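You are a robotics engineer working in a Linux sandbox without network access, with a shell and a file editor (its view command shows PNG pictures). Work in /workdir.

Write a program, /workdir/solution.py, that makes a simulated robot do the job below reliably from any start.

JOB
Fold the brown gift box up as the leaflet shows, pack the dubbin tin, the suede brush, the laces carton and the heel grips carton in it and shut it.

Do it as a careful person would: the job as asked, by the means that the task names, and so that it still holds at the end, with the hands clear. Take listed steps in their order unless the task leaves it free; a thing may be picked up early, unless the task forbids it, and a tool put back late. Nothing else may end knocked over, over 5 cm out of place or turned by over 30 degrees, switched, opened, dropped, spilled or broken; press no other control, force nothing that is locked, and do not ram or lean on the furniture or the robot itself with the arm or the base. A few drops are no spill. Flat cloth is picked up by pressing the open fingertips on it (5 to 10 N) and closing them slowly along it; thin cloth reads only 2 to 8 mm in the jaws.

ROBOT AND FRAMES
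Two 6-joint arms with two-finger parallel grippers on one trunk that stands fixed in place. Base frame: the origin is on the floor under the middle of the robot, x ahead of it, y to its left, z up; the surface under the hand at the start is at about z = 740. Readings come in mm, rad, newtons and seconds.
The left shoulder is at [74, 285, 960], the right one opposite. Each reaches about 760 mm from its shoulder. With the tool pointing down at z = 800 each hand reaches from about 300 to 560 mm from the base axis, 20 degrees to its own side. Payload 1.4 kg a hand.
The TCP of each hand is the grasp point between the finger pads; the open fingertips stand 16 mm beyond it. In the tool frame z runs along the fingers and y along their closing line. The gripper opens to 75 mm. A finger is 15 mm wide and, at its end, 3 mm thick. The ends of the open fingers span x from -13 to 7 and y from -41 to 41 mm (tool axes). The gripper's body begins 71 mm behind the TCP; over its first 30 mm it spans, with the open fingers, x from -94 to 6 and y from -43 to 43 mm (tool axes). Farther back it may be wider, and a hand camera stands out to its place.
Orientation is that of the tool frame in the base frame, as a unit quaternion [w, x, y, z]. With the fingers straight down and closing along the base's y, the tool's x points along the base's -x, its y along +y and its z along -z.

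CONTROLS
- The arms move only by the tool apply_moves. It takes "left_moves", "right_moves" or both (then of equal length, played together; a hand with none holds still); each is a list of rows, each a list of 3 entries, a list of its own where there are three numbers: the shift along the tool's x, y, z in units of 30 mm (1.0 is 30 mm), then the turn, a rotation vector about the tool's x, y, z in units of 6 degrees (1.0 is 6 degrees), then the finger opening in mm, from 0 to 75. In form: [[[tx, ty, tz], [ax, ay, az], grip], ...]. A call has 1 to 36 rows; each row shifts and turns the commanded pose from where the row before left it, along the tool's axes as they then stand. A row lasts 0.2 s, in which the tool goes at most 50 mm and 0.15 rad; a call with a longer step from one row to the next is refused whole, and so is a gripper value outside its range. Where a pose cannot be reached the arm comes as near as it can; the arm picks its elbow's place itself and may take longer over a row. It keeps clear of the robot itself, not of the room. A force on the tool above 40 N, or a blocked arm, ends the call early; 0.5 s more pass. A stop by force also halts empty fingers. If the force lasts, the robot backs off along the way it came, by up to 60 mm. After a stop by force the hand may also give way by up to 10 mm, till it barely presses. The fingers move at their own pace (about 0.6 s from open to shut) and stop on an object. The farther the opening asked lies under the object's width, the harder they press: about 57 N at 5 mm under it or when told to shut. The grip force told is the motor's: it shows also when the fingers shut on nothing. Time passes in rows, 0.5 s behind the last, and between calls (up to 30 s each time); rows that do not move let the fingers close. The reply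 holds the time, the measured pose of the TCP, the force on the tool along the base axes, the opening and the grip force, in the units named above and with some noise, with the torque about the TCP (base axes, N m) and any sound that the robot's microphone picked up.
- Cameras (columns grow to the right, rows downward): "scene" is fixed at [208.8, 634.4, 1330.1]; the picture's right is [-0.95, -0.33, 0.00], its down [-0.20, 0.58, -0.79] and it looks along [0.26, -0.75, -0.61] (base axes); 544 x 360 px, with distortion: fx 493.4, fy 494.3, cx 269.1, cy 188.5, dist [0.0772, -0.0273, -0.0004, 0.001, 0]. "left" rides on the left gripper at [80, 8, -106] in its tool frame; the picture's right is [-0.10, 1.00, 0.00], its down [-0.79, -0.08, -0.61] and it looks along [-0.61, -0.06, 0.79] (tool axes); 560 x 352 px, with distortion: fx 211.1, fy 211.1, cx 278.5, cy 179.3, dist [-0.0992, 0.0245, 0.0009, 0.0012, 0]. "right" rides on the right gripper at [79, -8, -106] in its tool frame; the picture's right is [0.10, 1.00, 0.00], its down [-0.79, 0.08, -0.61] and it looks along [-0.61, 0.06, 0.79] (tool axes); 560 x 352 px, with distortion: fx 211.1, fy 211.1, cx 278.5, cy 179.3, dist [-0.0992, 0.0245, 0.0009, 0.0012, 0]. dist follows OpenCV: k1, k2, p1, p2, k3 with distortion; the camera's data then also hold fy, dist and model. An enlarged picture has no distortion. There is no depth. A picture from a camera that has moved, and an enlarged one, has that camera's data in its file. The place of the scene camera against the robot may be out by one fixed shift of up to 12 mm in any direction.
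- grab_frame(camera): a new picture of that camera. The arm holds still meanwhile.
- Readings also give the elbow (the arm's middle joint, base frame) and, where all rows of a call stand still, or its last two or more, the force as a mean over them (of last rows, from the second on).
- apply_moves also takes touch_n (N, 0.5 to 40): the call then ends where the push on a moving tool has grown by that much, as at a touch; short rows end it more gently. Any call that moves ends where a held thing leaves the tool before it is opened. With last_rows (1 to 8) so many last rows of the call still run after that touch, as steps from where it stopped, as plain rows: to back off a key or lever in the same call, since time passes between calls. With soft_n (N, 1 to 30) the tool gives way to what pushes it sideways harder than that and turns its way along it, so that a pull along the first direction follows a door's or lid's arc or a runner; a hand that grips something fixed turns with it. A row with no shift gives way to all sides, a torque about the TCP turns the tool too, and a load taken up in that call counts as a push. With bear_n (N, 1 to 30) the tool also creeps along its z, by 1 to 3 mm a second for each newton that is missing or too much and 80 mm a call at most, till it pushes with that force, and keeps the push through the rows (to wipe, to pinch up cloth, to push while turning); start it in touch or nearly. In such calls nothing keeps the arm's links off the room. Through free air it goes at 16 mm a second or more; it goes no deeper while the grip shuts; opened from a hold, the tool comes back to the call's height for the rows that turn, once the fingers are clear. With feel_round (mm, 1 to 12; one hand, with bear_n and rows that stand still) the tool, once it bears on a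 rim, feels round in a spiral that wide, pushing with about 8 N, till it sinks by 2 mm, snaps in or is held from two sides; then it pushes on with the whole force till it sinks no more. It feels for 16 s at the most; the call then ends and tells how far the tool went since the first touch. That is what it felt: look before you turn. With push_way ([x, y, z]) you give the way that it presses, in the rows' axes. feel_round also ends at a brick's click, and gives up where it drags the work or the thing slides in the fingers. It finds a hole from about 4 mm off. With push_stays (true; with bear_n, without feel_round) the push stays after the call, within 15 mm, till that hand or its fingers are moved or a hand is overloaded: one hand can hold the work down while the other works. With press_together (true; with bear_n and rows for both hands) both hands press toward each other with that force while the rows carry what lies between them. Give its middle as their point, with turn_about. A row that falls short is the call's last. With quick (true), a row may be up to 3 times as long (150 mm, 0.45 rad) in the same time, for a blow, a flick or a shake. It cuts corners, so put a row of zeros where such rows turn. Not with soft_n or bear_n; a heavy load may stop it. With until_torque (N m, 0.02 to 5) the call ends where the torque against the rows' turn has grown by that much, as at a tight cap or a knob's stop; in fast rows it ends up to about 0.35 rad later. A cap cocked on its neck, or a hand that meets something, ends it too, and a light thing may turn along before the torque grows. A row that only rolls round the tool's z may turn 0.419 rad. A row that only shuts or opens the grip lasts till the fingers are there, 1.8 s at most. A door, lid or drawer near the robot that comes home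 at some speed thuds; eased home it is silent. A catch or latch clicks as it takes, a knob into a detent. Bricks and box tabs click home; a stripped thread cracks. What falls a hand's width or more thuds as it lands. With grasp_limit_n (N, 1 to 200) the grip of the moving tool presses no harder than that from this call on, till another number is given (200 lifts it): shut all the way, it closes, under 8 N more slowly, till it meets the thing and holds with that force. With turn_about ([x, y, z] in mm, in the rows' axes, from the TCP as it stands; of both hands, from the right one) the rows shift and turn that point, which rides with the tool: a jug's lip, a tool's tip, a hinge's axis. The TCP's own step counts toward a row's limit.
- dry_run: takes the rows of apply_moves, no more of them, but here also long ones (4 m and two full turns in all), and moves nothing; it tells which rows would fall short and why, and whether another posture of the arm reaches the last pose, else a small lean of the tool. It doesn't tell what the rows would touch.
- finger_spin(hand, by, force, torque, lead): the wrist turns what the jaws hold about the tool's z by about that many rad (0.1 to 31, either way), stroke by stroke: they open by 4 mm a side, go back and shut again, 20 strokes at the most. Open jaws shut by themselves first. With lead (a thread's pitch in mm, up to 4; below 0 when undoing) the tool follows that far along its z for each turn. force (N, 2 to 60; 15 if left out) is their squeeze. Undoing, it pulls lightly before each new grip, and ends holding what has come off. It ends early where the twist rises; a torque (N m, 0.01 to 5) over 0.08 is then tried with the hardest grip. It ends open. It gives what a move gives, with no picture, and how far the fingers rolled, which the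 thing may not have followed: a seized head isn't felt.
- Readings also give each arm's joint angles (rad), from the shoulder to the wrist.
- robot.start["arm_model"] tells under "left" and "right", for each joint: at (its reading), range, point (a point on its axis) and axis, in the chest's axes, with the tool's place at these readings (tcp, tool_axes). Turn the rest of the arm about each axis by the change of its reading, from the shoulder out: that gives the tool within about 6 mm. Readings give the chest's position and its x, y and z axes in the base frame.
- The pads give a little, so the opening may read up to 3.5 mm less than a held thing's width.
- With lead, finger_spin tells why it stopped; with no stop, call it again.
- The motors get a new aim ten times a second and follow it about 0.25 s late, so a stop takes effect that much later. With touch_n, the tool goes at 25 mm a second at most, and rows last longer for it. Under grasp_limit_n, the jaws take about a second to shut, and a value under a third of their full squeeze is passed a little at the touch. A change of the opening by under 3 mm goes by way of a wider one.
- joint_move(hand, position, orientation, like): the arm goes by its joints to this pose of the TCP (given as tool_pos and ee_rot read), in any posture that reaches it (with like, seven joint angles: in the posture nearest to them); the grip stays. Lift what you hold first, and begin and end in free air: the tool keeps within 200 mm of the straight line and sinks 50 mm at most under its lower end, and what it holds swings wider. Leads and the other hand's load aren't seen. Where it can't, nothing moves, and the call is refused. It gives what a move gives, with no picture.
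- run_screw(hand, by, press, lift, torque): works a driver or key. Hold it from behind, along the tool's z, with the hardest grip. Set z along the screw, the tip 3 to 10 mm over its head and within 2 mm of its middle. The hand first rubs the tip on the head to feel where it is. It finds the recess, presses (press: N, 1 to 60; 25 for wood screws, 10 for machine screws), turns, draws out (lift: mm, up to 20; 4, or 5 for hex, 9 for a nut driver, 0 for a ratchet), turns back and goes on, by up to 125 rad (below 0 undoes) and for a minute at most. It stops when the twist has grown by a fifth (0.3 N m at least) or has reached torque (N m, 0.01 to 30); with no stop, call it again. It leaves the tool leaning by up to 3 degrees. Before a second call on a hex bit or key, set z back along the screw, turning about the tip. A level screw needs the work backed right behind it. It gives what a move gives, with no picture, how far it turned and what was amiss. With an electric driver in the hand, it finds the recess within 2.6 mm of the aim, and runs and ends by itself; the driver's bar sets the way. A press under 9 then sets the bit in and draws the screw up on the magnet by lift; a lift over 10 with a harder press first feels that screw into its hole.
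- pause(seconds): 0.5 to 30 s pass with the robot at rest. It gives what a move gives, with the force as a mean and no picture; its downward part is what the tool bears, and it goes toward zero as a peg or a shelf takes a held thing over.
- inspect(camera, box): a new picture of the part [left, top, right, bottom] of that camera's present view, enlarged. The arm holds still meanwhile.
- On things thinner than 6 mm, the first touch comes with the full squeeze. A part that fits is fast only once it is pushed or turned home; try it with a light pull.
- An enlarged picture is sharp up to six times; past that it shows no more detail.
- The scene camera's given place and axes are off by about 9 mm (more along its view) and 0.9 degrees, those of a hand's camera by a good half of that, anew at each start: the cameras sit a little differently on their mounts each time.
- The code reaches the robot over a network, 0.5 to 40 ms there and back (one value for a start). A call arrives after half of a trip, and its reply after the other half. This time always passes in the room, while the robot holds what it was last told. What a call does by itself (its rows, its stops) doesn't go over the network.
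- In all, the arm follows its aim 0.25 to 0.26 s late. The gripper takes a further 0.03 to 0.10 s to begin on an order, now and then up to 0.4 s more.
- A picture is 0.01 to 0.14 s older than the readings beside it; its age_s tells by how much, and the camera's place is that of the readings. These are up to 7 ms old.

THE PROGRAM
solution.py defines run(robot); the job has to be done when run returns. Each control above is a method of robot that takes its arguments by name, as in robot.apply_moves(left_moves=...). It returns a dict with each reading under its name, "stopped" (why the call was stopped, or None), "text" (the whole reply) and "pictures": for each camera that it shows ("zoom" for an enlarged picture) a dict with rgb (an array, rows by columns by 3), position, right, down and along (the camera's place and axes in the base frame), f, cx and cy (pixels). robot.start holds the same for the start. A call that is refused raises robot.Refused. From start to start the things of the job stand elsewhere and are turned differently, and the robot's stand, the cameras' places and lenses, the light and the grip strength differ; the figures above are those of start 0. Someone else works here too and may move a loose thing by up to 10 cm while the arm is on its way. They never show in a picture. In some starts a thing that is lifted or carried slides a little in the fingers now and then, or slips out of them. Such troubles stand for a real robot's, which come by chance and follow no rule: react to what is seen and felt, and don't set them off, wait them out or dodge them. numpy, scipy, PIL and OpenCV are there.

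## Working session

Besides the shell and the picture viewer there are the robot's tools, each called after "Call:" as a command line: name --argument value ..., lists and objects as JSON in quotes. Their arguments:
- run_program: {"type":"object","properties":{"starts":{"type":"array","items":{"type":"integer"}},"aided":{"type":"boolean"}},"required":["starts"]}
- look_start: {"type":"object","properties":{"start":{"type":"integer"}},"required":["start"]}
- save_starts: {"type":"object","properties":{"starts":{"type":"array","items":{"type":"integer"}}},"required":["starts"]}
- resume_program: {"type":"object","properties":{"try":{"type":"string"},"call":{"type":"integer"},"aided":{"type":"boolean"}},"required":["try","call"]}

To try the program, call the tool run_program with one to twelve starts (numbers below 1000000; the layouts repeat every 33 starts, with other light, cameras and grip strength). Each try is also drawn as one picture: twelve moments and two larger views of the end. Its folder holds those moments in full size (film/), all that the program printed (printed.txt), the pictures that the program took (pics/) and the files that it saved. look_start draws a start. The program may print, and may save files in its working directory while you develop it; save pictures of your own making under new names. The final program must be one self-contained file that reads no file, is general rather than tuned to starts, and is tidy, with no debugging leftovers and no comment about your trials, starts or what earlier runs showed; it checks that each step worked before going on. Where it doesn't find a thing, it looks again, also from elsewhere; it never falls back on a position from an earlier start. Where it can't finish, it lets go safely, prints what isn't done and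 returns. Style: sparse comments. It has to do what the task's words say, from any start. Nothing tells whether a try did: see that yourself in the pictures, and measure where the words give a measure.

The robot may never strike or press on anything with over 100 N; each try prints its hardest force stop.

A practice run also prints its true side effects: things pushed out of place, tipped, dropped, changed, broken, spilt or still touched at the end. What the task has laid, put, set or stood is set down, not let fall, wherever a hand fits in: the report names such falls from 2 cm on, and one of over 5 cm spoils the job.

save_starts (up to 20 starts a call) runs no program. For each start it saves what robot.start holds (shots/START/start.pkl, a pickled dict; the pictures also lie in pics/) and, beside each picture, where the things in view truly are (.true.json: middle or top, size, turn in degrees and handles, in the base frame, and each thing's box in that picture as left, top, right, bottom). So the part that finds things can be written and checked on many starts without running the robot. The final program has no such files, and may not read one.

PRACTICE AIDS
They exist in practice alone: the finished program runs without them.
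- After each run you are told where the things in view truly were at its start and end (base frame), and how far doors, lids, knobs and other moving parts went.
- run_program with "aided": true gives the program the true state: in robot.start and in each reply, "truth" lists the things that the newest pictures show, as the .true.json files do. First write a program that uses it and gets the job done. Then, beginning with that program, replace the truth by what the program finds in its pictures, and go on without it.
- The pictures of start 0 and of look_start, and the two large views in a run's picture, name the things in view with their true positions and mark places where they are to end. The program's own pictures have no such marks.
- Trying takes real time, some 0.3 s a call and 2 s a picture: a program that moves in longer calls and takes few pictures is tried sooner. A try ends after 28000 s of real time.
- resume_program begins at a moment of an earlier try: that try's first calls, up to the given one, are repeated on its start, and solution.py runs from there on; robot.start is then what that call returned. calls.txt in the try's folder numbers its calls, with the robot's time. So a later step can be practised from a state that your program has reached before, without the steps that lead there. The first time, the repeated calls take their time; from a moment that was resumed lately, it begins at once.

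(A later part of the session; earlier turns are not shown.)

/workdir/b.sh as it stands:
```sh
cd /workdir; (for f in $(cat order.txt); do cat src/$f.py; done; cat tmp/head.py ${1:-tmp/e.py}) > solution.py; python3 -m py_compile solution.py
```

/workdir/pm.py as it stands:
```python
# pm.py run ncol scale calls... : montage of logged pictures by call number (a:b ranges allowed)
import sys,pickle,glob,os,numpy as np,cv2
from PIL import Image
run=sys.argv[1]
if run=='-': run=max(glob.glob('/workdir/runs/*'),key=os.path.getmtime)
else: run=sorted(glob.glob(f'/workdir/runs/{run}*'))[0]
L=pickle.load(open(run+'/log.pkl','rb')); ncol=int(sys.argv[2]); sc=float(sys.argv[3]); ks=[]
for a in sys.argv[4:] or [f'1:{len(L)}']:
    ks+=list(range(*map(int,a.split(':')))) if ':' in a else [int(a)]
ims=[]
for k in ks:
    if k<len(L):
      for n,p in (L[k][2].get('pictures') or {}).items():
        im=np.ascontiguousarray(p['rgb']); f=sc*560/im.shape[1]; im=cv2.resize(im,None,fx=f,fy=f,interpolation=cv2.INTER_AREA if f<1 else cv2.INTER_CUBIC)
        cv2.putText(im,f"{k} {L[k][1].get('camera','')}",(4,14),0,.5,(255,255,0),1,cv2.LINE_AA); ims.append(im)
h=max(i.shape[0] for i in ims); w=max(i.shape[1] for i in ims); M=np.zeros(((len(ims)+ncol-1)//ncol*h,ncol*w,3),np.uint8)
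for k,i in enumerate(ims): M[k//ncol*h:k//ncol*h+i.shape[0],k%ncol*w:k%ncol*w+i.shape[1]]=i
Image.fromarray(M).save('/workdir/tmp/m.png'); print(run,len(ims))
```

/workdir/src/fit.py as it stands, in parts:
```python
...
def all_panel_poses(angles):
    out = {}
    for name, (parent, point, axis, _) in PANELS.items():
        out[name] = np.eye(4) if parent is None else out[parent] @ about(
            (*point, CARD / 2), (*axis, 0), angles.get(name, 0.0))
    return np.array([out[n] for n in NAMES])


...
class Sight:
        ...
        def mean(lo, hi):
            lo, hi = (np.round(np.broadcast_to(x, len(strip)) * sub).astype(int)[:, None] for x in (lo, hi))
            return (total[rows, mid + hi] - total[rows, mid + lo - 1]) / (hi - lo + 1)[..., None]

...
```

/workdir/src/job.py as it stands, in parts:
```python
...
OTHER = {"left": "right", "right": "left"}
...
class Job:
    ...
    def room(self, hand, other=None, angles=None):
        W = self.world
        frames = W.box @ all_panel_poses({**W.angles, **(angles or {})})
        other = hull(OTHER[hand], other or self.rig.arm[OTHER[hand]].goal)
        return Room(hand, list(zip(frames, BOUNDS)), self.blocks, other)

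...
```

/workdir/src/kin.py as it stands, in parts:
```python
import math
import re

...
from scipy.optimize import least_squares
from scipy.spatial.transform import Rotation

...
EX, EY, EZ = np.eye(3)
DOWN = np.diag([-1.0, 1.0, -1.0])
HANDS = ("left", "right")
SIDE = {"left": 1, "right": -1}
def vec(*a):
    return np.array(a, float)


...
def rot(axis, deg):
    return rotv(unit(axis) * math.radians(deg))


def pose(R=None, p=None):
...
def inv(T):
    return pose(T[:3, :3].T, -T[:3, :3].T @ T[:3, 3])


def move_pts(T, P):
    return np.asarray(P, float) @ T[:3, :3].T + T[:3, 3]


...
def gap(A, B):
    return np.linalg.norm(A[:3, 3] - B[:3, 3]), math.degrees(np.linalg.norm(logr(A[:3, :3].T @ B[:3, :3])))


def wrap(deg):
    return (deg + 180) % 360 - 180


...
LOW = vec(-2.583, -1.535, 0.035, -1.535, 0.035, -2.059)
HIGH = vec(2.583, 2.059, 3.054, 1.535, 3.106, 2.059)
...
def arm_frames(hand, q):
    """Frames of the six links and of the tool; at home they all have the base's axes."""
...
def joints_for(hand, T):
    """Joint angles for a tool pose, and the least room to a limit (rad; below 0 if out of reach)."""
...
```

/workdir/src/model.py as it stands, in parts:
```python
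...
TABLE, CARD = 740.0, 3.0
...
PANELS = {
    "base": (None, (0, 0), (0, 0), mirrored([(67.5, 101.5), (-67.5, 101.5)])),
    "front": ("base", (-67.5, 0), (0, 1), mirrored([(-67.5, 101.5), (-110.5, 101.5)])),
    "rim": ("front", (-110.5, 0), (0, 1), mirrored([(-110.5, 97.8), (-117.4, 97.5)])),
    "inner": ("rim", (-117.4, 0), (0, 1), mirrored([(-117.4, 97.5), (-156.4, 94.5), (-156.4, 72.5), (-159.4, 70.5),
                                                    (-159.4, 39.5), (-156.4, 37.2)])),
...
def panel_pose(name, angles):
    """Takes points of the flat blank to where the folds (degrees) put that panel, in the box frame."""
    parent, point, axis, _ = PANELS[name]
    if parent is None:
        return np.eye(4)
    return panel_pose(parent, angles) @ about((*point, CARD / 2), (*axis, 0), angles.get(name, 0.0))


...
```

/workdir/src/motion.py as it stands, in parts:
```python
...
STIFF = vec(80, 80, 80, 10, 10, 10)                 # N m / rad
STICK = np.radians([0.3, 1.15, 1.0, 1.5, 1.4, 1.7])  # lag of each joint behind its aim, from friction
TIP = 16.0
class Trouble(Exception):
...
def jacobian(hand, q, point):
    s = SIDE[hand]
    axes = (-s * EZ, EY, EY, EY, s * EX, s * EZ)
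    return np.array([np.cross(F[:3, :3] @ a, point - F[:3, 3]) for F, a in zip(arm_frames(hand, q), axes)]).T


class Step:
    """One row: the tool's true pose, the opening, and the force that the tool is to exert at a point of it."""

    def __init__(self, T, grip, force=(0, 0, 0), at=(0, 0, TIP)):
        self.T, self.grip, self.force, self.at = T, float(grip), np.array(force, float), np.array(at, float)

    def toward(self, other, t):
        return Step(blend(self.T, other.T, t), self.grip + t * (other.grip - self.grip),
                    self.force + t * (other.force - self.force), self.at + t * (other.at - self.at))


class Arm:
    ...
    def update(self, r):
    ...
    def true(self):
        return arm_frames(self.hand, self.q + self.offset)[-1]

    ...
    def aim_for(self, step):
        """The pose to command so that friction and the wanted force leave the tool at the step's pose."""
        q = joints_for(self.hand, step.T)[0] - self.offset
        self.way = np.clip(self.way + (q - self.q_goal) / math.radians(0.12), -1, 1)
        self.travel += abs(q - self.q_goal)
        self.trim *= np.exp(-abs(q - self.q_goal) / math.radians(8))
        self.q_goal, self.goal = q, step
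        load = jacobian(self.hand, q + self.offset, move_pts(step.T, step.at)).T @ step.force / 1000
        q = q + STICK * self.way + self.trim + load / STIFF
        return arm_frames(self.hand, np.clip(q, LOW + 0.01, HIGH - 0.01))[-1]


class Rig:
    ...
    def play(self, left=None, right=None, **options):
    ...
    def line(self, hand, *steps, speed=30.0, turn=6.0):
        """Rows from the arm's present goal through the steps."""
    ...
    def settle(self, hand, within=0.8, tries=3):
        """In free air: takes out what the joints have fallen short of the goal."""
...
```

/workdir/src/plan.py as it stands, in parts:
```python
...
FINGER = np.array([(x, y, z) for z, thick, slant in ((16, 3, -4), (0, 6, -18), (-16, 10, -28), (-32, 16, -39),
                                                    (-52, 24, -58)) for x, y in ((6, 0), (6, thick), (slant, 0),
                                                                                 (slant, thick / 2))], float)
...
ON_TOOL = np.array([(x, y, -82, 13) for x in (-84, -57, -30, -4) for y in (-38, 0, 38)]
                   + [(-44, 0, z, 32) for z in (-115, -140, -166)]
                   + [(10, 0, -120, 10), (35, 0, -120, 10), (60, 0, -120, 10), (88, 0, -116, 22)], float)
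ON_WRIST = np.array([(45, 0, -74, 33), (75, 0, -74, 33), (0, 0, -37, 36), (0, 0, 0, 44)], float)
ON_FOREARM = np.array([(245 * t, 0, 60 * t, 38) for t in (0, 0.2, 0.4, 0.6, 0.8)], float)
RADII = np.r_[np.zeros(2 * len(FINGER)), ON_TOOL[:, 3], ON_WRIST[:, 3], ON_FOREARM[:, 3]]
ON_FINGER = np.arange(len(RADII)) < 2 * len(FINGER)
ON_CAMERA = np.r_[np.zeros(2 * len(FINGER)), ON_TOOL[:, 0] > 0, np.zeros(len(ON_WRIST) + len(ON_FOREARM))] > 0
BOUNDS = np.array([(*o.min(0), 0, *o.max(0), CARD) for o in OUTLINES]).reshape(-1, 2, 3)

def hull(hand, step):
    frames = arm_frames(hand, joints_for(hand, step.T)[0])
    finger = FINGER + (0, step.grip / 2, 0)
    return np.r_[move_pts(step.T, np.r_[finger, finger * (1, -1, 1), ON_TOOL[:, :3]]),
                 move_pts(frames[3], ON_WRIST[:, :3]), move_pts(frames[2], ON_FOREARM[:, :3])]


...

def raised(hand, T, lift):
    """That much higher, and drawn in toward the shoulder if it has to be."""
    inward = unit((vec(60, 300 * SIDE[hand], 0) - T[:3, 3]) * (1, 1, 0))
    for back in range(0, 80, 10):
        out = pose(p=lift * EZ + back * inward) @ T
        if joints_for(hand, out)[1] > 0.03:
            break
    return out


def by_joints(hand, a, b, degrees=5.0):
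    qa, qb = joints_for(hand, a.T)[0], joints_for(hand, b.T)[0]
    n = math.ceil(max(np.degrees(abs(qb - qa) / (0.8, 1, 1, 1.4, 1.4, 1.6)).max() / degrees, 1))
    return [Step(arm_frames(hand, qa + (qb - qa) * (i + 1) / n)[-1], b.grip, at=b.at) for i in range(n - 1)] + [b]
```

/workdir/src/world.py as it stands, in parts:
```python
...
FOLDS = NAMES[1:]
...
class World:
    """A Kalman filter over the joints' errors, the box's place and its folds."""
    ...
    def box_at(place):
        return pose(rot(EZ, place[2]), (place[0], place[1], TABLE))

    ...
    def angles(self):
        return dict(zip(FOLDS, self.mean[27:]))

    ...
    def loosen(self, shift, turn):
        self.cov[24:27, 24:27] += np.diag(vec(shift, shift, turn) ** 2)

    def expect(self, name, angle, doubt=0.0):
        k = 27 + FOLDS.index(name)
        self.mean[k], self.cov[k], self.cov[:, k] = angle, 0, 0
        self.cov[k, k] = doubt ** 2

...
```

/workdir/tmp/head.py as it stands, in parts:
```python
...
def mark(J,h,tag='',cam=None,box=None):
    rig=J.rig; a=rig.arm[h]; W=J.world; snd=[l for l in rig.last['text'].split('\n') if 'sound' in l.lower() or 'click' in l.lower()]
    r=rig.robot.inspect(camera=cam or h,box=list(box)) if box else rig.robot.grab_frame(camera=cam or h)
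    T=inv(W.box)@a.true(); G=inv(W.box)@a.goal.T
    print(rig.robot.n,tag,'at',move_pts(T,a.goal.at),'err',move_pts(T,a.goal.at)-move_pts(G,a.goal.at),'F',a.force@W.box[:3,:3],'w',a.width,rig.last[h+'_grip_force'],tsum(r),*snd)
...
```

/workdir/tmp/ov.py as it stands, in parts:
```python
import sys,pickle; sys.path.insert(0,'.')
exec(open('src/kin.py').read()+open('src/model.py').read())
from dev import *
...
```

```bash
cd /workdir; cp src/job.py tmp/job_old.py; cp src/plan.py tmp/plan_old.py; python3 - <<'E'
s=open('src/motion.py').read()
s=s.replace('''    def toward(self, other, t):''','''    def moved(self, T):
        return Step(T @ self.T, self.grip, T[:3, :3] @ self.force, self.at)

    def slack(self, lift=0.0):
        return Step(pose(p=lift * EZ) @ self.T, self.grip, at=self.at)

    def toward(self, other, t):''')
s=s.replace('''class Step:''','''def strain(hand, q, step):
    """How far the joints' aims have to lead for the step's force."""
    return jacobian(hand, q, move_pts(step.T, step.at)).T @ step.force / 1000 / STIFF if step.force.any() else 0 * q


class Step:''')
s=s.replace('''        load = jacobian(self.hand, q + self.offset, move_pts(step.T, step.at)).T @ step.force / 1000
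        q = q + STICK * self.way + self.trim + load / STIFF
''','''        q = q + STICK * self.way + self.trim + strain(self.hand, q + self.offset, step)
''')
open('src/motion.py','w').write(s)
s=open('src/plan.py').read()
a=s.index("def hull("); b=s.index("def raised(")
s=s[:a]+'''def hull(hand, q, grip):
    frames = arm_frames(hand, q)
    finger = FINGER + (0, grip / 2, 0)
    return np.r_[move_pts(frames[-1], np.r_[finger, finger * (1, -1, 1), ON_TOOL[:, :3]]),
                 move_pts(frames[3], ON_WRIST[:, :3]), move_pts(frames[2], ON_FOREARM[:, :3])]


def hull_at(hand, step):
    return hull(hand, joints_for(hand, step.T)[0], step.grip)


def apart(A, B):
    """The least gap between any of the hulls A and the hull B."""
    return (cdist(np.reshape(A, (-1, 3)), B).reshape(-1, len(RADII), len(RADII)) - RADII[:, None] - RADII).min()


def from_trunk(P):
    return np.where(P[:, 2] < 1000, P[:, 0] - RADII - np.where(ON_CAMERA, 135, 172), 99).min()


class Room:
    """What stands in the way of an arm: card, blocks (pose, corners), the table and the trunk."""

    def __init__(self, box, angles, blocks):
        card = list(zip(box @ all_panel_poses(angles), BOUNDS))
        self.frames = np.array([inv(T) for T, _ in card + blocks])
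        self.bounds = np.array([b for _, b in card + blocks], float)

    def clearance(self, P, touching=None):
        local = P @ self.frames[:, :3, :3].transpose(0, 2, 1) + self.frames[:, None, :3, 3]
        out = np.maximum(self.bounds[:, None, 0] - local, local - self.bounds[:, None, 1])
        d = np.linalg.norm(np.maximum(out, 0), axis=2) + np.minimum(out.max(2), 0) - RADII
        level = P[:, 2] - TABLE - RADII
        if touching is not None:
            d[:len(BOUNDS), touching], level[touching] = 99, 99
        return min(d.min(), level.min(), from_trunk(P))


class Trial:
    """Steps tried out on the model: merit is above 0 if the arm can do them, and grows with the room to spare."""

    def __init__(self, arm, steps, room, touching):
        hand, joints = arm.hand, []
        self.merit = 10.0
        for step in steps:
            self.merit = min(self.merit, math.degrees(arm.room(step.T)) - 2)
            if self.merit <= 0:
                return
        for step in steps:
            q = joints_for(hand, step.T)[0]
            aim = q + strain(hand, q, step)
            joints.append((q, aim, step.grip))
            self.merit = min(self.merit, math.degrees(np.minimum(aim - arm.offset - LOW, HIGH - aim + arm.offset).min()) - 1)
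            if self.merit <= 0:
                return
        self.true = np.array([hull(hand, q, grip) for q, _, grip in joints])
        self.aimed = np.array([hull(hand, aim, grip) for _, aim, grip in joints])
        self.merit = min(self.merit, *(room.clearance(P, touching) - 3 for P in self.true), *map(from_trunk, self.aimed))

    def beside(self, other):
        """The same for these steps while the other arm stands at its first."""
        return min(apart(self.true, other.true[0]) - 12, apart(self.aimed, other.aimed[0]) - 24,
                   apart(self.aimed, other.true[0]) - 4)


'''+s[b:]
s=s.replace('''ON_CAMERA =''','''ON_TIP = ON_FINGER & (np.arange(len(RADII)) % len(FINGER) < 4)
ON_CAMERA =''')
open('src/plan.py','w').write(s)
s=open('src/kin.py').read()
s=s.replace("from scipy.spatial.transform","from scipy.spatial.distance import cdist\nfrom scipy.spatial.transform")
open('src/kin.py','w').write(s)
E
cat > src/moves.py <<'E'


# ---------------------------------------------------------------- the moves of the folds, in the box frame

UPRIGHT = {name: 90.0 for name in FOLDS}


def crease_frame(name, angles=None):
    """x along the crease, y the way its panel lies when flat, z the way it rises."""
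    parent, point, axis, _ = PANELS[name]
    a = vec(*axis, 0)
    return panel_pose(parent, angles or {}) @ pose(np.c_[a, np.cross(EZ, a), EZ], (*point, CARD / 2))


def polar(r, deg, aside=0.0):
    """A place r along a panel folded by deg, and that far off its outer face."""
    a = math.radians(deg)
    return vec(r * math.cos(a) + aside * math.sin(a), r * math.sin(a) - aside * math.cos(a))


def tool_at(R, point, at):
    return pose(R, np.asarray(point, float) - R @ at)


def holds(points, force):
    """Ways to press the card down with the shut fingertips."""
    out = []
    for point, azimuth, tilt, roll in product(points, range(0, 360, 45), (15, 35), range(0, 360, 90)):
        R = rot(EZ, azimuth) @ rot(EY, -tilt) @ rot(EZ, roll) @ DOWN
        at = vec(1, 0, TIP) - (5, 2.5, 0) * np.sign(R[2].round(3))
        out.append(Step(tool_at(R, (*point, CARD), at), 0, force, at))
    return out


class Across:
    """A hand set to a crease, closing across it. Places and forces are (y, z) in the crease's frame."""

    def __init__(self, frame, flip, lean, along):
        self.frame, self.flip, self.lean = frame @ pose(p=along * EX), flip, lean
        self.cost = 0.1 * abs(lean) + 0.02 * abs(along)

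    def step(self, place, tilt, grip, finger, force=(0, 0)):
        """finger is how far outward of the jaws' middle the fingertips' line meets the place."""
        at = vec(1 + np.clip(self.lean, -5, 5), self.flip * finger, TIP)
        R = rot(EX, tilt) @ rot(EZ, 90 - 90 * self.flip) @ DOWN @ rot(EY, -self.lean)
        return Step(tool_at(R, (0, *place), at), grip, (0, *force), at).moved(self.frame)


class Flat(Across):
    """Raising a panel that lies on the table, with the pad of the outer finger."""

    def __init__(self, name, length, moment, push, most, *way):
        super().__init__(crease_frame(name), *way)
        self.length, self.moment, self.push, self.most = length, moment, push, most

    def pad(self, place, force=(0, 0)):
        return self.step(place, -12, 32, 16, force)

    def above(self, z):
        return self.pad((self.length + 7, z))

    def pry(self):
        """Friction on the cut edge lifts it far enough to leave a gap under it."""
        n, low = self.length, -CARD / 2
        return [self.pad((n + 7, low), (0, -4)), self.pad((n, low), (-self.push, -4)),
                self.pad((n, 2), (-self.push, 0)), self.pad((0.95 * n, 0.37 * n), (-self.push, 0))]

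    def arc(self, deg, share=1.0):
        r = 0.7 * self.length
        return self.pad(polar(r, deg, CARD / 2), polar(share * self.moment / r, deg + 90))

    def sweep(self):
        n, low, f = self.length, -CARD / 2, self.moment / self.length
        return [self.pad((n + 7, low), (0, -2)), self.pad((n - 2, low), (-1.6 * f, 0)),
                self.pad((0.85 * n, 0.4 * n), (-1.5 * f, 0)), self.pad((0.5 * n, 0.6 * n), (-f, 0)),
                *[self.arc(deg) for deg in np.linspace(90, self.most, 7)]]

    def sample(self):
        return [self.above(30), *self.pry()[1::2], *self.sweep()[4::3]]


class Front(Flat):
    """Raising the front wall and rolling the inner wall over it, with the back of the inner finger."""

    def __init__(self, *way):
        super().__init__("front", 88.9, 330, 12, 90, *way)

    def lead(self, place, tilt, grip, force=(0, 0)):
        return self.step(place, tilt, grip, -grip / 2 - 2.7, force)

    def over(self, deg, tilt, grip, share=1.0):
        """The fingertip on the inner wall when that has turned by deg from upright."""
        rim = polar(6.9, 90 + min(0.7 * deg, 90)) + (0, 43)
        return self.lead(rim + polar(27, 90 + deg, CARD / 2), tilt, grip, polar(share * 11, 180 + deg))

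    def sweep(self):
        n = self.length
        return [self.lead((n + 8, 2), -22, 0), self.lead((n - 3, 2), -22, 0, (-6, 0)),
                *[self.lead(polar(r, deg), -22, 0, (-f, 0)) for r, deg, f in ((86, 20, 6), (80, 40, 5), (74, 60, 4), (70, 80, 4))],
                self.over(0, -18, 10, 0.7), self.over(25, -14, 25), self.over(50, -12, 40), self.over(75, -12, 55),
                self.over(95, -12, 55)]

    def tuck(self):
        """The outer finger keeps the front wall up while the jaws draw the inner wall down to it."""
        out = []
        for deg, tilt in ((100, -12), (115, -10), (130, -7), (145, -4), (160, -2), (175, 0)):
            y, z = polar(27, 90 + deg, CARD / 2) + (-6.9, 43)
            grip = CARD / 2 - y
            out.append(self.step((y, z), tilt, grip, -grip / 2, (0, 11 * math.cos(math.radians(180 - deg)) * 0 - 11 * math.sin(math.radians(deg)))))
        return out

    def sample(self):
        return [self.above(30), *self.pry()[1::2], *self.sweep()[1::3], self.tuck()[-1]]


class Ear:
    """Folding an ear of an upright side right round with the shut fingers."""

    def __init__(self, name, yaw, azimuth, lean):
        self.frame = crease_frame(name, UPRIGHT)
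        self.R = rot(EZ, azimuth) @ rot(EY, -lean) @ rot(EZ, yaw - azimuth) @ DOWN
        self.cost = 0.1 * lean + 0.02 * abs(wrap(2 * yaw))
        self.section = np.array([(x, y, z) for z, xs, half in ((16, (-4, 6), 2.7), (-4, (-20, 6), 6.5)) for x in xs
                                 for y in (-half, half)]) - (0, 0, TIP)

    def behind(self, deg, force=0.0, back=0.0, z=21.0):
        out, push = (self.frame[:3, 1:3] @ polar(1, d) for d in (deg, deg + 90))
        section = self.section @ self.R.T
        point = self.frame[:3, 3] + out * (27 - (section @ out).mean()) - push * ((section @ push).max() + CARD / 2 + back)
        return Step(tool_at(self.R, (*point[:2], z), vec(0, 0, TIP)), 0, force * push)

    def above(self, z):
        return self.behind(0, 0, 16, 21 + z)

    def sweep(self):
        return [self.behind(deg, 2.5) for deg in range(0, 180, 15)] + [self.behind(180, 5)]

    def sample(self):
        return [self.above(35), *self.sweep()[::4]]


def across(kind, alongs, *args):
    return [kind(*args, flip, lean, along) for flip in (1, -1) for lean in (0, 10, 20, 30, -10) for along in alongs]


def fold_moves(name):
    """The ways to make a fold, and the ways for the other hand to hold the card meanwhile."""
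    kind, s = name if isinstance(name, tuple) else (name, 0)
    if kind == "side":
        return across(Flat, (0, -35, 35), name, 41.1, 210, 19, 163), holds(product((-35, 0, 35), [-50 * s]), (0, 8 * s, -22))
    if kind == "wing":
        return (across(Flat, (11 * s, -5 * s, 27 * s), name, 33.8, 185, 19, 178),
                holds(product((135, 175, 210), [-50 * s]), (0, 8 * s, -22)))
    if kind == "flap":
        return across(Flat, (0, -45, 45), name, 34, 300, 24, 178), holds(product((130, 160), (-50, 0, 50)), (11, 0, -26))
    if kind == "front":
        return across(Front, (0, -25, 25)), holds(product((25, 95), (-55, 0, 55)), (-4, 0, -18))
    ways = [Ear(name, yaw, azimuth, lean) for yaw in range(0, 360, 45)
            for azimuth, lean in [(0, 0)] + [(a, 15) for a in range(0, 360, 45)]]
    return ways, holds(product((-30, 30), (-50 * s, -20 * s)), (0, 0, -14))


def choose(arms, box, ways, held, room):
    """The best pair of a way and a hold with the box at that pose: (merit, hand, way, hold), or None."""
    best = None
    for hand in HANDS:
        tried = [(Trial(arms[hand], [s.moved(box) for s in way.keys], room, ON_FINGER), way) for way in ways]
        tried = sorted((t for t in tried if t[0].merit > 0), key=lambda t: t[1].cost - t[0].merit)[:6]
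        holders = [(Trial(arms[OTHER[hand]], [s.moved(box)], room, ON_TIP), s) for s in held if tried]
        for trial, way in tried:
            for other, hold in holders:
                if other.merit > 0 and (best is None or min(trial.merit, other.merit) - way.cost > best[0]):
                    room_between = trial.beside(other)
                    value = min(trial.merit, other.merit, room_between / 2) - way.cost
                    if room_between > 0 and (best is None or value > best[0]):
                        best = value, hand, way, hold
    return best
E
sed -i 's/^import re$/import re\nfrom itertools import product/; s/^SIDE = .*/&\nOTHER = {"left": "right", "right": "left"}/' src/kin.py
echo "kin model motion fit world plan moves" > order.txt
cat > tmp/map.py <<'E'
from lib import *
from multiprocessing import Pool
class A(Arm):
    def __init__(s,h): s.hand=h; s.offset=np.zeros(6)
arms={h:A(h) for h in HANDS}
OPS=[('side',-1),('side',1),('front ear',-1),('front ear',1),('back ear',-1),('back ear',1),'front',('wing',-1),('wing',1),'flap']
MV={}
for i,n in enumerate(OPS):
    ways,held=fold_moves(n)
    for w in ways: w.keys=w.sample()
    ang={m:90. for m in OPS[:i]}
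    if i>6: ang.update(rim=90,inner=90)
    MV[n]=ways,held,ang
def ev(p):
    B=World.box_at(p); out=[]
    for n in OPS:
        ways,held,ang=MV[n]
        b=choose(arms,B,ways,held,Room(B,ang,[]))
        out.append((b[0],b[1][0],getattr(b[2],'lean',0)) if b else None)
    return out
if __name__=='__main__':
    t=time.time(); print(ev((369,-44,0)),time.time()-t)
E
./py tmp/map.py
```

```text
[(10.0, 'r', 0), (10.0, 'l', 0), (10.0, 'r', 0), (10.0, 'l', 0), (10.0, 'r', 0), (10.0, 'l', 0), None, (np.float64(6.998915181395342), 'r', 10), (np.float64(4.688134927848977), 'l', 20), None] 1.8240172863006592
```

```bash
cd /workdir; cat >> tmp/map.py <<'E'
    TH=(-90,-60,-30,0,30,60,90); XS=(340,380,420,460); YS=(50,0,-50,-100,-150)
    P=[(x,y,t) for t in TH for x in XS for y in YS]
    with Pool(2) as pool: R=dict(zip(P,pool.map(ev,P,4)))
    print('ops: Rs Ls | Rfe Lfe Rbe Lbe | front | Rw Lw flap ; columns y=',YS)
    for t in TH:
        for x in XS:
            print(f'{t:4d} {x}','   '.join(''.join(('.' if r is None else r[1].upper() if r[0]>4 else r[1])+(' ' if i in(1,5,6) else '') for i,r in enumerate(R[x,y,t])) for y in YS))
E
OMP_NUM_THREADS=1 ./py tmp/map.py
```

```text
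[(10.0, 'r', 0), (10.0, 'l', 0), (10.0, 'r', 0), (10.0, 'l', 0), (10.0, 'r', 0), (10.0, 'l', 0), None, (np.float64(6.998915181395342), 'r', 10), (np.float64(4.688134927848977), 'l', 20), None] 1.8582203388214111
ops: Rs Ls | Rfe Lfe Rbe Lbe | front | Rw Lw flap ; columns y= (50, 0, -50, -100, -150)
 -90 340 .l LLrR L .RR   .L LLRR L .rR   .r LLrR L .rR   .r LLRR L .rR   .r LRRR L ...
 -90 380 .. LLRR L r.R   .. LLRR L ..R   .. LLRR L r.R   .. LRRR L ..R   .. LRRR L ...
 -90 420 R. LLrR L L.R   R. LLrR L L.R   R. LLRR L L.R   L. LLrR L ..R   R. LRRR L ...
 -90 460 R. LLRr L L.R   R. Llrr L L.R   R. LlrR L L.R   L. L.RR L ..R   L. LrRR L ...
 -60 340 RL .LRL L RlR   RL .LRL L R.R   RL .LRR L R.R   RL .LRR L R.R   RL .LRR L r.R
 -60 380 RL lLRR L R.R   RL RLRR L R.R   RL RLRR L R.R   RL RLRR L R.R   RL rLRR L ...
 -60 420 RL lLRL L R.R   RL RLR. L R.R   RL RLRR L R.R   RL RLRR L R.r   RL RLRR L ...
 -60 460 RL RLR. L R.r   RL RLR. L R.R   RL RLR. L R.r   R. RLRr L ...   R. RlRr L ...
 -30 340 RL .LRL . RLR   RL .LRL . RLR   RL .LRL . RLR   RL .LRL . R.r   RL .LRR . R..
 -30 380 RL RLRL . Rlr   RL RLRL . Rlr   RL RLRL . R..   RL RLRr . R..   RL RLRR l R..
 -30 420 RL RLRL L R..   RL RLRL L R..   RL RLRl L R..   RL RLRR L R..   RL RLRr L ...
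 -30 460 RL RLRl L r..   RL RLRl L r..   RL RLR. L r..   RL RLR. L ...   RL RLRr L ...
   0 340 RL RLRL . RL.   RL RLRL . RL.   RL RLRL . RL.   RL RLRL . Rl.   RL RLRL . Rl.
   0 380 RL RLRL . RL.   RL RLRL . RL.   RL RLRL . Rl.   RL RLRL . Rl.   RL RLRL . Rl.
   0 420 RL RLRL . Rl.   RL RLRL . Rl.   RL RLRL . Rl.   RL RLRL . Rl.   RL RLRL . R..
   0 460 RL RLRL l .l.   RL RLRL l Rl.   RL RLRL r r..   RL RLRL l r..   RL RLR. l r..
  30 340 RL R.RL . RLL   RL R.RL . RLL   RL R.RL . RLL   RL R.RL . RLL   RL R.RL . RLL
  30 380 RL RLRL . .L.   RL RLRL . RLl   RL RLRL . RLl   RL RLRL . RL.   RL RLRL R RL.
  30 420 RL RLrL R .L.   RL RLRL R .L.   RL RLRL R .L.   RL RLRL R rL.   RL RLRL R Rl.
  30 460 RL RL.L R .l.   RL RLrL R .l.   RL RLrL R .l.   RL RLrL R .l.   RL RLRL R ...
  60 340 RL R.LL R .LL   RL R.LL R .LL   RL R.LL R rLL   Rl R.LL R RLL   R. R.RL R RLL
  60 380 RL RLLL R .LL   RL RLLL R .LL   RL RrLL R .LL   RL RrRL R .LL   RL R.RL R rLL
  60 420 RL RLLL R .LL   RL RL.L R .LL   RL RrRL R .LL   RL RrRL R .LL   RL RlRL R .LL
  60 460 RL Rl.L R .Ll   RL RL.L R .LL   RL Rl.L R .Ll   RL Rl.L R .Ll   RL RLRL R .Ll
  90 340 l. RRLl R l.L   R. RRLL R l.L   r. RRLl R L.L   r. RRLl R L.L   r. RRRl R L.L
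  90 380 .. RRLl R .lL   .. RRLL R ..L   .. RRLl R .lL   .. RRRL R .lL   .. RRRL R .lL
  90 420 .L RRLl R .RL   .R RRLl R .RL   .R RRLl R .RL   .R RRrL R .lL   .R RRRL R .lL
  90 460 .L rRLl R .RL   .R rRll R .RL   .R RRlL R .RL   .L RR.l R .RL   .L RRrL R .lL
```

```bash
cd /workdir; cat > src/job.py <<'E'


# ---------------------------------------------------------------- the job

class Job:
    def __init__(self, robot):
        self.robot, self.rig = robot, Rig(robot)
        self.world = None
        self.blocks = []

    def room(self, box=None):
        return Room(self.world.box if box is None else box, self.world.angles, self.blocks)

    def route(self, hand, goal):
        arm, room = self.rig.arm[hand], self.room()
        other = hull_at(OTHER[hand], self.rig.arm[OTHER[hand]].goal)

        def clearance(step):
            P = hull_at(hand, step)
            return min(room.clearance(P), apart(P, other) - 20)

        first = Step(arm.goal.T, goal.grip)
        need = min(15, room.clearance(hull_at(hand, first)), room.clearance(hull_at(hand, goal))) - 1
        best = min(need, 4), None
        for up, down in ((0, 0), (40, 0), (0, 40), (40, 40), (90, 40), (40, 90), (90, 90), (160, 160), (230, 230)):
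            a, b = Step(raised(hand, first.T, up), goal.grip), Step(raised(hand, goal.T, down), goal.grip)
            path = by_joints(hand, first, a)[:99 * up] + by_joints(hand, a, b)[:-1] + [b][:down] + by_joints(hand, b, goal)
            if min(arm.room(s.T) for s in path) < 0:
                continue
            clear = min(map(clearance, path))
            if clear >= best[0]:
                best = clear, path
            if clear >= need:
                break
        return best[1]

    def travel(self, hand, goal):
        path = self.route(hand, goal)
        if path is None:
            aside = self.route(OTHER[hand], rest_step(OTHER[hand]))
            if aside:
                self.rig.play(**{OTHER[hand]: aside})
                path = self.route(hand, goal)
        if path is None:
            raise Trouble(f"no free way for the {hand} hand")
        self.rig.play(**{hand: path})

    def rest(self, hand):
        if gap(self.rig.arm[hand].goal.T, rest_step(hand).T)[0] > 30:
            self.travel(hand, rest_step(hand))

    def do(self, hand, *steps, speed=8.0, **options):
        """Plays steps that are given in the box frame."""
        return self.rig.play(**{hand: self.rig.line(hand, *(s.moved(self.world.box) for s in steps), speed=speed)}, **options)

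    def look(self, hand):
        if not self.world.look(hand):
            raise Trouble("the box is not where it was")

    def shift_box(self, place):
        """Takes the box by an upright side and slides it to that place."""
        W, rig = self.world, self.rig
        start = W.mean[24:27].copy()
        change = np.array([*(place[:2] - start[:2]), wrap(place[2] - start[2])])
        boxes = [W.box_at(start + t * change) for t in np.linspace(0, 1, 5)]
        best = 0, None, None
        for s, hand in product((1, -1), HANDS):
            if W.angles["side", s] > 60:
                for way in across(Handle, (0, -35, 35), s):
                    merit = min(Trial(rig.arm[hand], [way.at(20, 35).moved(b)], self.room(b), ON_FINGER).merit for b in boxes)
                    if merit > 0 and merit - way.cost + 5 > best[0]:
                        best = merit - way.cost + 5, hand, way
        _, hand, way = best
        if way is None:
            raise Trouble("no way to move the box")
        self.rest(OTHER[hand])
        self.travel(hand, way.at(70, 45).moved(W.box))
        self.look(hand)
        self.do(hand, way.at(20, 45), speed=15)
        self.do(hand, *[way.at(20, 0)] * 4, grasp_limit_n=25)
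        n = math.ceil(max(np.linalg.norm(change[:2]) / 12, abs(change[2]) / 3))
        rig.play(**{hand: [way.at(20, 0).moved(W.box_at(start + change * (i + 1) / n)) for i in range(n)]})
        W.mean[24:27] += change
        W.loosen(7, 3)
        self.do(hand, *[way.at(20, 35)] * 3, way.at(70, 35), speed=15, grasp_limit_n=200)
        self.look(hand)

    def take_places(self, name):
        W, rig = self.world, self.rig
        ways, held = fold_moves(name)
        for way in ways:
            way.keys = way.sample()
        best = choose(rig.arm, W.box, ways, held, self.room())
        if best is None:
            raise Trouble(f"no way to reach the {name}")
        merit, hand, way, hold = best
        other = OTHER[hand]
        print("way", name, hand, round(merit, 1), {k: v for k, v in way.__dict__.items() if k in ("flip", "lean", "cost")}, move_pts(hold.T, hold.at), hold.T[:3, 2])
        self.travel(hand, way.above(45).moved(W.box))
        self.look(hand)
        self.travel(other, hold.slack(45).moved(W.box))
        self.do(other, hold.slack(2), hold, speed=12)
        return hand, way, hold

    def let_go(self, hand, hold):
        self.do(OTHER[hand], hold.slack(), hold.slack(60), speed=15)

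    def pry(self, hand, way):
        self.do(hand, way.above(15), speed=15)
        self.look(hand)
        self.do(hand, way.above(6), speed=5)
        self.rig.settle(hand)
        land, push, start, top = way.pry()
        self.do(hand, land.slack(), land, push, push, speed=3)
        self.do(hand, start, top, *[top] * 6, speed=4)
        self.mark(hand, "pried")
        self.do(hand, start, start.slack(), way.above(4), speed=5)

    def fold_flat(self, name, wait=0):
        hand, way, hold = self.take_places(name)
        self.pry(hand, way)
        self.mark(hand, "rest")
        steps = way.sweep()
        self.do(hand, *steps[:5], speed=5)
        self.mark(hand, "up")
        self.do(hand, *steps[5:], steps[-1], speed=6)
        self.mark(hand, "over")
        if wait:
            self.robot.pause(seconds=wait)
        self.do(hand, *[way.arc(deg, 0) for deg in (140, 115, 90, 70)], way.pad((22, 60)), speed=10)
        self.let_go(hand, hold)
        self.world.expect(name, 88, 8)
        self.look(hand)

    def fold_ear(self, name):
        hand, way, hold = self.take_places(name)
        self.do(hand, way.above(0), speed=15)
        steps = way.sweep()
        self.do(hand, *steps[:7], speed=8)
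        self.mark(hand, "90")
        self.do(hand, *steps[7:], steps[-1], speed=8)
        self.mark(hand, "180")
        self.do(hand, *[way.behind(deg) for deg in (150, 120, 90, 70)], way.behind(70, z=66), speed=12)
        self.let_go(hand, hold)
        self.world.expect(name, 90, 8)
        self.look(hand)

    def fold_front(self):
        hand, way, hold = self.take_places("front")
        self.pry(hand, way)
        self.mark(hand, "rest")
        self.do(hand, way.above(8), way.lead((way.length + 14, 8), -22, 0))
        steps = way.sweep()
        for part in (steps[:4], steps[4:7], steps[7:9], steps[9:]):
            self.do(hand, *part, speed=7)
            self.mark(hand, "sweep")
        steps = way.tuck()
        for part in (steps[:2], steps[2:4], steps[4:]):
            self.do(hand, *part, part[-1], speed=5)
            self.mark(hand, "tuck")
        self.do(hand, *[way.step((-3.5, 18), 0, 0, 0)] * 3)
        self.mark(hand, "squeeze")
        self.do(hand, *[way.step((-3.5, 18), 0, 30, 0)] * 3, way.step((-3.5, 70), 0, 30, 0))
        self.let_go(hand, hold)
        for name in ("front", "rim", "inner"):
            self.world.expect(name, 90, 3)
        self.look(hand)
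E
cat >> src/plan.py <<'E'


def rest_step(hand):
    return Step(pose(DOWN, (270, 290 * SIDE[hand], 900)), 75)
E
python3 - <<'E'
s=open('/workdir/src/moves.py').read()
s=s.replace('''class Ear:''','''class Handle(Across):
    """Pinching an upright side."""

    def __init__(self, side, *way):
        super().__init__(crease_frame(("side", side)), *way)

    def at(self, z, grip):
        return self.step((0, z), 0, grip, 0)


class Ear:''')
s=s.replace("(0, 11 * math.cos(math.radians(180 - deg)) * 0 - 11 * math.sin(math.radians(deg)))","(0, -11 * math.sin(math.radians(deg)))")
open('/workdir/src/moves.py','w').write(s)
E
echo "kin model motion fit world plan moves job" > order.txt
cat > tmp/e.py <<'E'
def sides(J):
    for s in(-1,1): J.fold_flat(('side',s))
def ears(J):
    for n in(('front ear',1),('front ear',-1),('back ear',-1),('back ear',1)): J.fold_ear(n)
STAGES=[('start',truth_start),('sides',sides),('ears',ears)]
E
sh b.sh
```

```text
(no output)
```

Call:
resume_program --try "021_start4" --call 7 --aided true

```text
start 4: the program ran to its end; ended at 162 s after 94 calls; force stops 0; side effects: none; picture: runs/035_start4/film.png
truly, at the start (base frame, mm): brown gift box middle [369.0, -44.0, 741.0], turned -91.0 degrees; dubbin tin middle [432.0, 230.0, 751.0], turned 20.0 degrees; brown gift box inside top [370.0, -44.0, 743.0], turned -91.0 degrees; suede brush middle [327.0, 188.0, 753.0], turned 8.0 degrees; laces carton middle [494.0, -262.0, 749.0], turned 38.0 degrees; heel grips carton middle [277.0, -295.0, 749.0], turned 24.0 degrees; brown gift box right front ear middle [275.0, -165.0, 741.0], turned to -0.0 degrees (shut 90.0, open 0.0); brown gift box right side middle [366.0, -168.0, 741.0], turned to 0.0 degrees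 (shut 90.0, open 0.0); brown gift box front wall middle [279.0, -43.0, 741.0], turned to -0.0 degrees (shut 90.0, open 0.0); brown gift box wall top middle [255.0, -42.0, 741.0], turned to -0.0 degrees (shut 90.0, open 0.0); brown gift box inner wall middle [230.0, -41.0, 741.0], turned to 0.0 degrees (shut 90.0, open 0.0); brown gift box left front ear middle [280.0, 80.0, 741.0], turned to -0.0 degrees (shut 90.0, open 0.0); brown gift box right back ear middle [455.0, -169.0, 741.0], turned to 0.0 degrees (shut 90.0, open 0.0); brown gift box left side middle [371.0, 79.0, 741.0], turned to 0.0 degrees (shut 90.0, open 0.0); brown gift box back wall middle [458.0, -46.0, 741.0], turned to -0.0 degrees (shut 90.0, open 0.0); brown gift box left back ear middle [460.0, 77.0, 741.0], turned to 0.0 degrees (shut 90.0, open 0.0)
truly, at the end (base frame, mm): brown gift box middle [369.0, -47.0, 741.0], turned -92.0 degrees; dubbin tin middle [432.0, 230.0, 751.0], turned 20.0 degrees; brown gift box inside top [371.0, -47.0, 743.0], turned -92.0 degrees; suede brush middle [327.0, 188.0, 753.0], turned 8.0 degrees; laces carton middle [494.0, -262.0, 749.0], turned 38.0 degrees; heel grips carton middle [277.0, -295.0, 749.0], turned 24.0 degrees; brown gift box left back ear middle [461.0, 73.0, 742.0], turned to 0.1 degrees (shut 90.0, open 0.0); brown gift box front wall middle [280.0, -44.0, 742.0], turned to 0.0 degrees (shut 90.0, open 0.0); brown gift box right side middle [366.0, -170.0, 744.0], turned to 5.6 degrees (shut 90.0, open 0.0); brown gift box left side middle [373.0, 76.0, 742.0], turned to 1.6 degrees (shut 90.0, open 0.0); brown gift box back wall middle [458.0, -49.0, 742.0], turned to 0.0 degrees (shut 90.0, open 0.0); brown gift box right front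 ear middle [274.0, -167.0, 744.0], turned to 0.1 degrees (shut 90.0, open 0.0); brown gift box left lid wing middle [548.0, 61.0, 742.0], turned to 0.0 degrees (shut 90.0, open 0.0); brown gift box wall top middle [255.0, -44.0, 742.0], turned to -0.0 degrees (shut 90.0, open 0.0); brown gift box inner wall middle [231.0, -43.0, 742.0], turned to -0.0 degrees (shut 90.0, open 0.0); brown gift box lid middle [542.0, -52.0, 742.0], turned to -0.1 degrees (shut 90.0, open 0.0)
truly, parts that move: brown gift box right front ear turns from 90 (shut) to 0 (open) degrees: -0 at the start, -0 to 0.1 on the way, 0.1 at the end; brown gift box right side turns from 90 (shut) to 0 (open) degrees: 0 at the start, 0 to 6.3 on the way, 5.6 at the end; brown gift box front wall turns from 90 (shut) to 0 (open) degrees: -0 at the start, -0 to 0.1 on the way, 0 at the end; brown gift box wall top turns from 90 (shut) to 0 (open) degrees: -0 at the start, -0 to -0 on the way, -0 at the end; brown gift box inner wall turns from 90 (shut) to 0 (open) degrees: 0 at the start, 0 to 0 on the way, -0 at the end; brown gift box left front ear turns from 90 (shut) to 0 (open) degrees: -0 at the start, -0 to 0.1 on the way, 0 at the end; brown gift box right back ear turns from 90 (shut) to 0 (open) degrees: 0 at the start, 0 to 0.1 on the way, 0.1 at the end; brown gift box left side turns from 90 (shut) to 0 (open) degrees: 0 at the start, 0 to 1.6 on the way, 1.6 at the end
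t': 0.0} [-35. -50.   3.] [ 0.2  0.2 -1. ]
31 look left True q=0.51 n=231 box[369, -48, 741]y-1t0 Rs=6
35 look left True q=0.52 n=187 box[369, -48, 741]y-1t0 Rs=6
42 pried at [12.3 36.5 62.1] err [  12.3 -104.    45.3] F [ 2.8 -1.4 -2. ] w 31.9 0.1 box[369, -48, 741]y-2t0 Rs=6 Ls=1
44 rest at [  2.6 145.3   5.7] err [ 2.6 -4.3  0.2] F [ 6.8 -3.1 -2.5] w 31.9 0.0 box[369, -48, 741]y-2t0 Ls=1 Rs=6
46 up at [ 9.4 68.9 41. ] err [  9.4 -34.1  10.8] F [-7.7  5.5  1.7] w 31.9 0.0 box[369, -48, 741]y-2t0 Rs=6 Ls=2
48 over at [ 7.7 64.8  5. ] err [ 7.7 -9.6 -6.4] F [-6.9  3.6  4.8] w 31.9 0.1 box[369, -47, 741]y-2t0 Ls=2 Rs=6
51 look left True q=0.45 n=247 box[369, -47, 741]y-2t0 Ls=2 Rs=6
CKPT sides call 52
way ('front ear', 1) left 10.0 {'cost': 0.0} [ 30. -50.   3.] [ 0.   0.3 -1. ]
54 look left True q=0.51 n=243 box[369, -47, 741]y-2t0 Rs=6 Ls=2
59 90 at [-66.9  73.6  22.7] err [18.8 -0.9  1.7] F [-6.1  5.1  1.9] w 0.0 39.3 box[369, -47, 741]y-2t0 Rs=6 Ls=2
61 180 at [-44.5 127.3  14.4] err [-4.3 33.8 -6.6] F [ 5.8 -5.1 -2.9] w 0.0 39.6 box[369, -47, 741]y-2t0 Ls=2 Rs=6
64 look left True q=0.49 n=246 box[369, -47, 741]y-2t0 Rs=6 Ls=2
way ('front ear', -1) right 10.0 {'cost': 0.0} [30. 50.  3.] [-0.  -0.3 -1. ]
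66 look right True q=0.52 n=239 box[369, -47, 741]y-2t0 Rs=6 Ls=2
71 90 at [-70.4 -66.6  21.9] err [15.3  7.9  0.9] F [-3.6 -4.2  2.7] w 0.0 36.0 box[369, -47, 741]y-2t0 Ls=2 Rs=6
73 180 at [ -46.8 -118.2   17.9] err [ -6.6 -24.7  -3.1] F [ 3.4  3.  -3.2] w 0.0 36.2 box[369, -47, 741]y-2t0 Rs=6 Ls=2
76 look right True q=0.54 n=231 box[369, -47, 741]y-2t0 Ls=2 Rs=6
way ('back ear', -1) right 10.0 {'cost': 0.0} [-30.  50.   3.] [-0.4 -0.4 -0.8]
78 look right True q=0.57 n=164 box[369, -47, 741]y-2t0 Ls=2 Rs=6
83 90 at [ 50.5 -74.2  15.5] err [-21.2   0.3  -5.5] F [ 8.5  3.6 -2.4] w 0.0 35.9 box[369, -47, 741]y-2t0 Rs=6 Ls=2
85 180 at [  25.3 -120.4   15.5] err [ -8.9 -26.9  -5.5] F [ 7.5  3.8 -2.2] w 0.0 36.1 box[369, -47, 741]y-2t0 Rs=6 Ls=2
88 look right True q=0.55 n=168 box[369, -47, 741]y-2t0 Ls=2 Rs=6
way ('back ear', 1) left 10.0 {'cost': 0.0} [-30. -50.   3.] [ 0.2  0.2 -1. ]
90 look left True q=0.55 n=166 box[369, -47, 741]y-2t0 Ls=2 Rs=6
95 90 at [56.3 77.8 11.2] err [-15.4   3.3  -9.8] F [13.2 -6.6 -2.9] w 0.0 39.5 box[369, -47, 741]y-2t0 Ls=2 Rs=6
97 180 at [ 30.8 128.8  11.7] err [-3.4 35.3 -9.3] F [ 9.6 -5.6 -2.5] w 0.0 39.1 box[369, -47, 741]y-2t0 Ls=2 Rs=6
100 look left True q=0.52 n=159 box[369, -47, 741]y-2t0 Ls=2 Rs=6
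CKPT ears call 101
```

```bash
cd /workdir; head -22 runs/035_start4/printed.txt | cut -c1-170; ./py pm.py - 3 0.8 13 20 22 35 42 44
```

```text
resumed start 7
way ('side', -1) right 10.0 {'flip': -1, 'lean': 0, 'cost': 0.0} [-35.  50.   3.] [-0.  -0.6 -0.8]
9 look right True q=0.51 n=235 box[369, -44, 741]y-1t0
13 look right True q=0.49 n=195 box[369, -45, 741]y-1t0
20 pried at [  2.9 -51.4  45.3] err [ 2.9 89.2 28.5] F [ 0.1  0.5 -3.7] w 32.3 0.1 box[369, -45, 741]y-1t0 Rs=6
22 rest at [  -1.2 -142.4    5.1] err [-1.2  7.2 -0.4] F [ 4.8  2.2 -2.1] w 32.3 0.0 box[368, -47, 741]y-1t0 Rs=3
24 up at [  4.3 -74.   35.9] err [ 4.3 29.   5.6] F [-5.2 -2.4  1.8] w 32.3 0.0 box[368, -48, 741]y-1t0 Rs=6
26 over at [  5.4 -67.4   2.8] err [ 5.4  7.  -8.5] F [-7.9 -4.3  5.1] w 32.3 0.1 box[369, -48, 741]y-1t0 Rs=6
29 look right True q=0.49 n=238 box[369, -48, 741]y-1t0 Rs=6
way ('side', 1) left 10.0 {'flip': 1, 'lean': 0, 'cost': 0.0} [-35. -50.   3.] [ 0.2  0.2 -1. ]
31 look left True q=0.51 n=231 box[369, -48, 741]y-1t0 Rs=6
35 look left True q=0.52 n=187 box[369, -48, 741]y-1t0 Rs=6
42 pried at [12.3 36.5 62.1] err [  12.3 -104.    45.3] F [ 2.8 -1.4 -2. ] w 31.9 0.1 box[369, -48, 741]y-2t0 Rs=6 Ls=1
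44 rest at [  2.6 145.3   5.7] err [ 2.6 -4.3  0.2] F [ 6.8 -3.1 -2.5] w 31.9 0.0 box[369, -48, 741]y-2t0 Ls=1 Rs=6
46 up at [ 9.4 68.9 41. ] err [  9.4 -34.1  10.8] F [-7.7  5.5  1.7] w 31.9 0.0 box[369, -48, 741]y-2t0 Rs=6 Ls=2
48 over at [ 7.7 64.8  5. ] err [ 7.7 -9.6 -6.4] F [-6.9  3.6  4.8] w 31.9 0.1 box[369, -47, 741]y-2t0 Ls=2 Rs=6
51 look left True q=0.45 n=247 box[369, -47, 741]y-2t0 Ls=2 Rs=6
CKPT sides call 52
way ('front ear', 1) left 10.0 {'cost': 0.0} [ 30. -50.   3.] [ 0.   0.3 -1. ]
54 look left True q=0.51 n=243 box[369, -47, 741]y-2t0 Rs=6 Ls=2
59 90 at [-66.9  73.6  22.7] err [18.8 -0.9  1.7] F [-6.1  5.1  1.9] w 0.0 39.3 box[369, -47, 741]y-2t0 Rs=6 Ls=2
61 180 at [-44.5 127.3  14.4] err [-4.3 33.8 -6.6] F [ 5.8 -5.1 -2.9] w 0.0 39.6 box[369, -47, 741]y-2t0 Ls=2 Rs=6
/workdir/runs/035_start4 6
```

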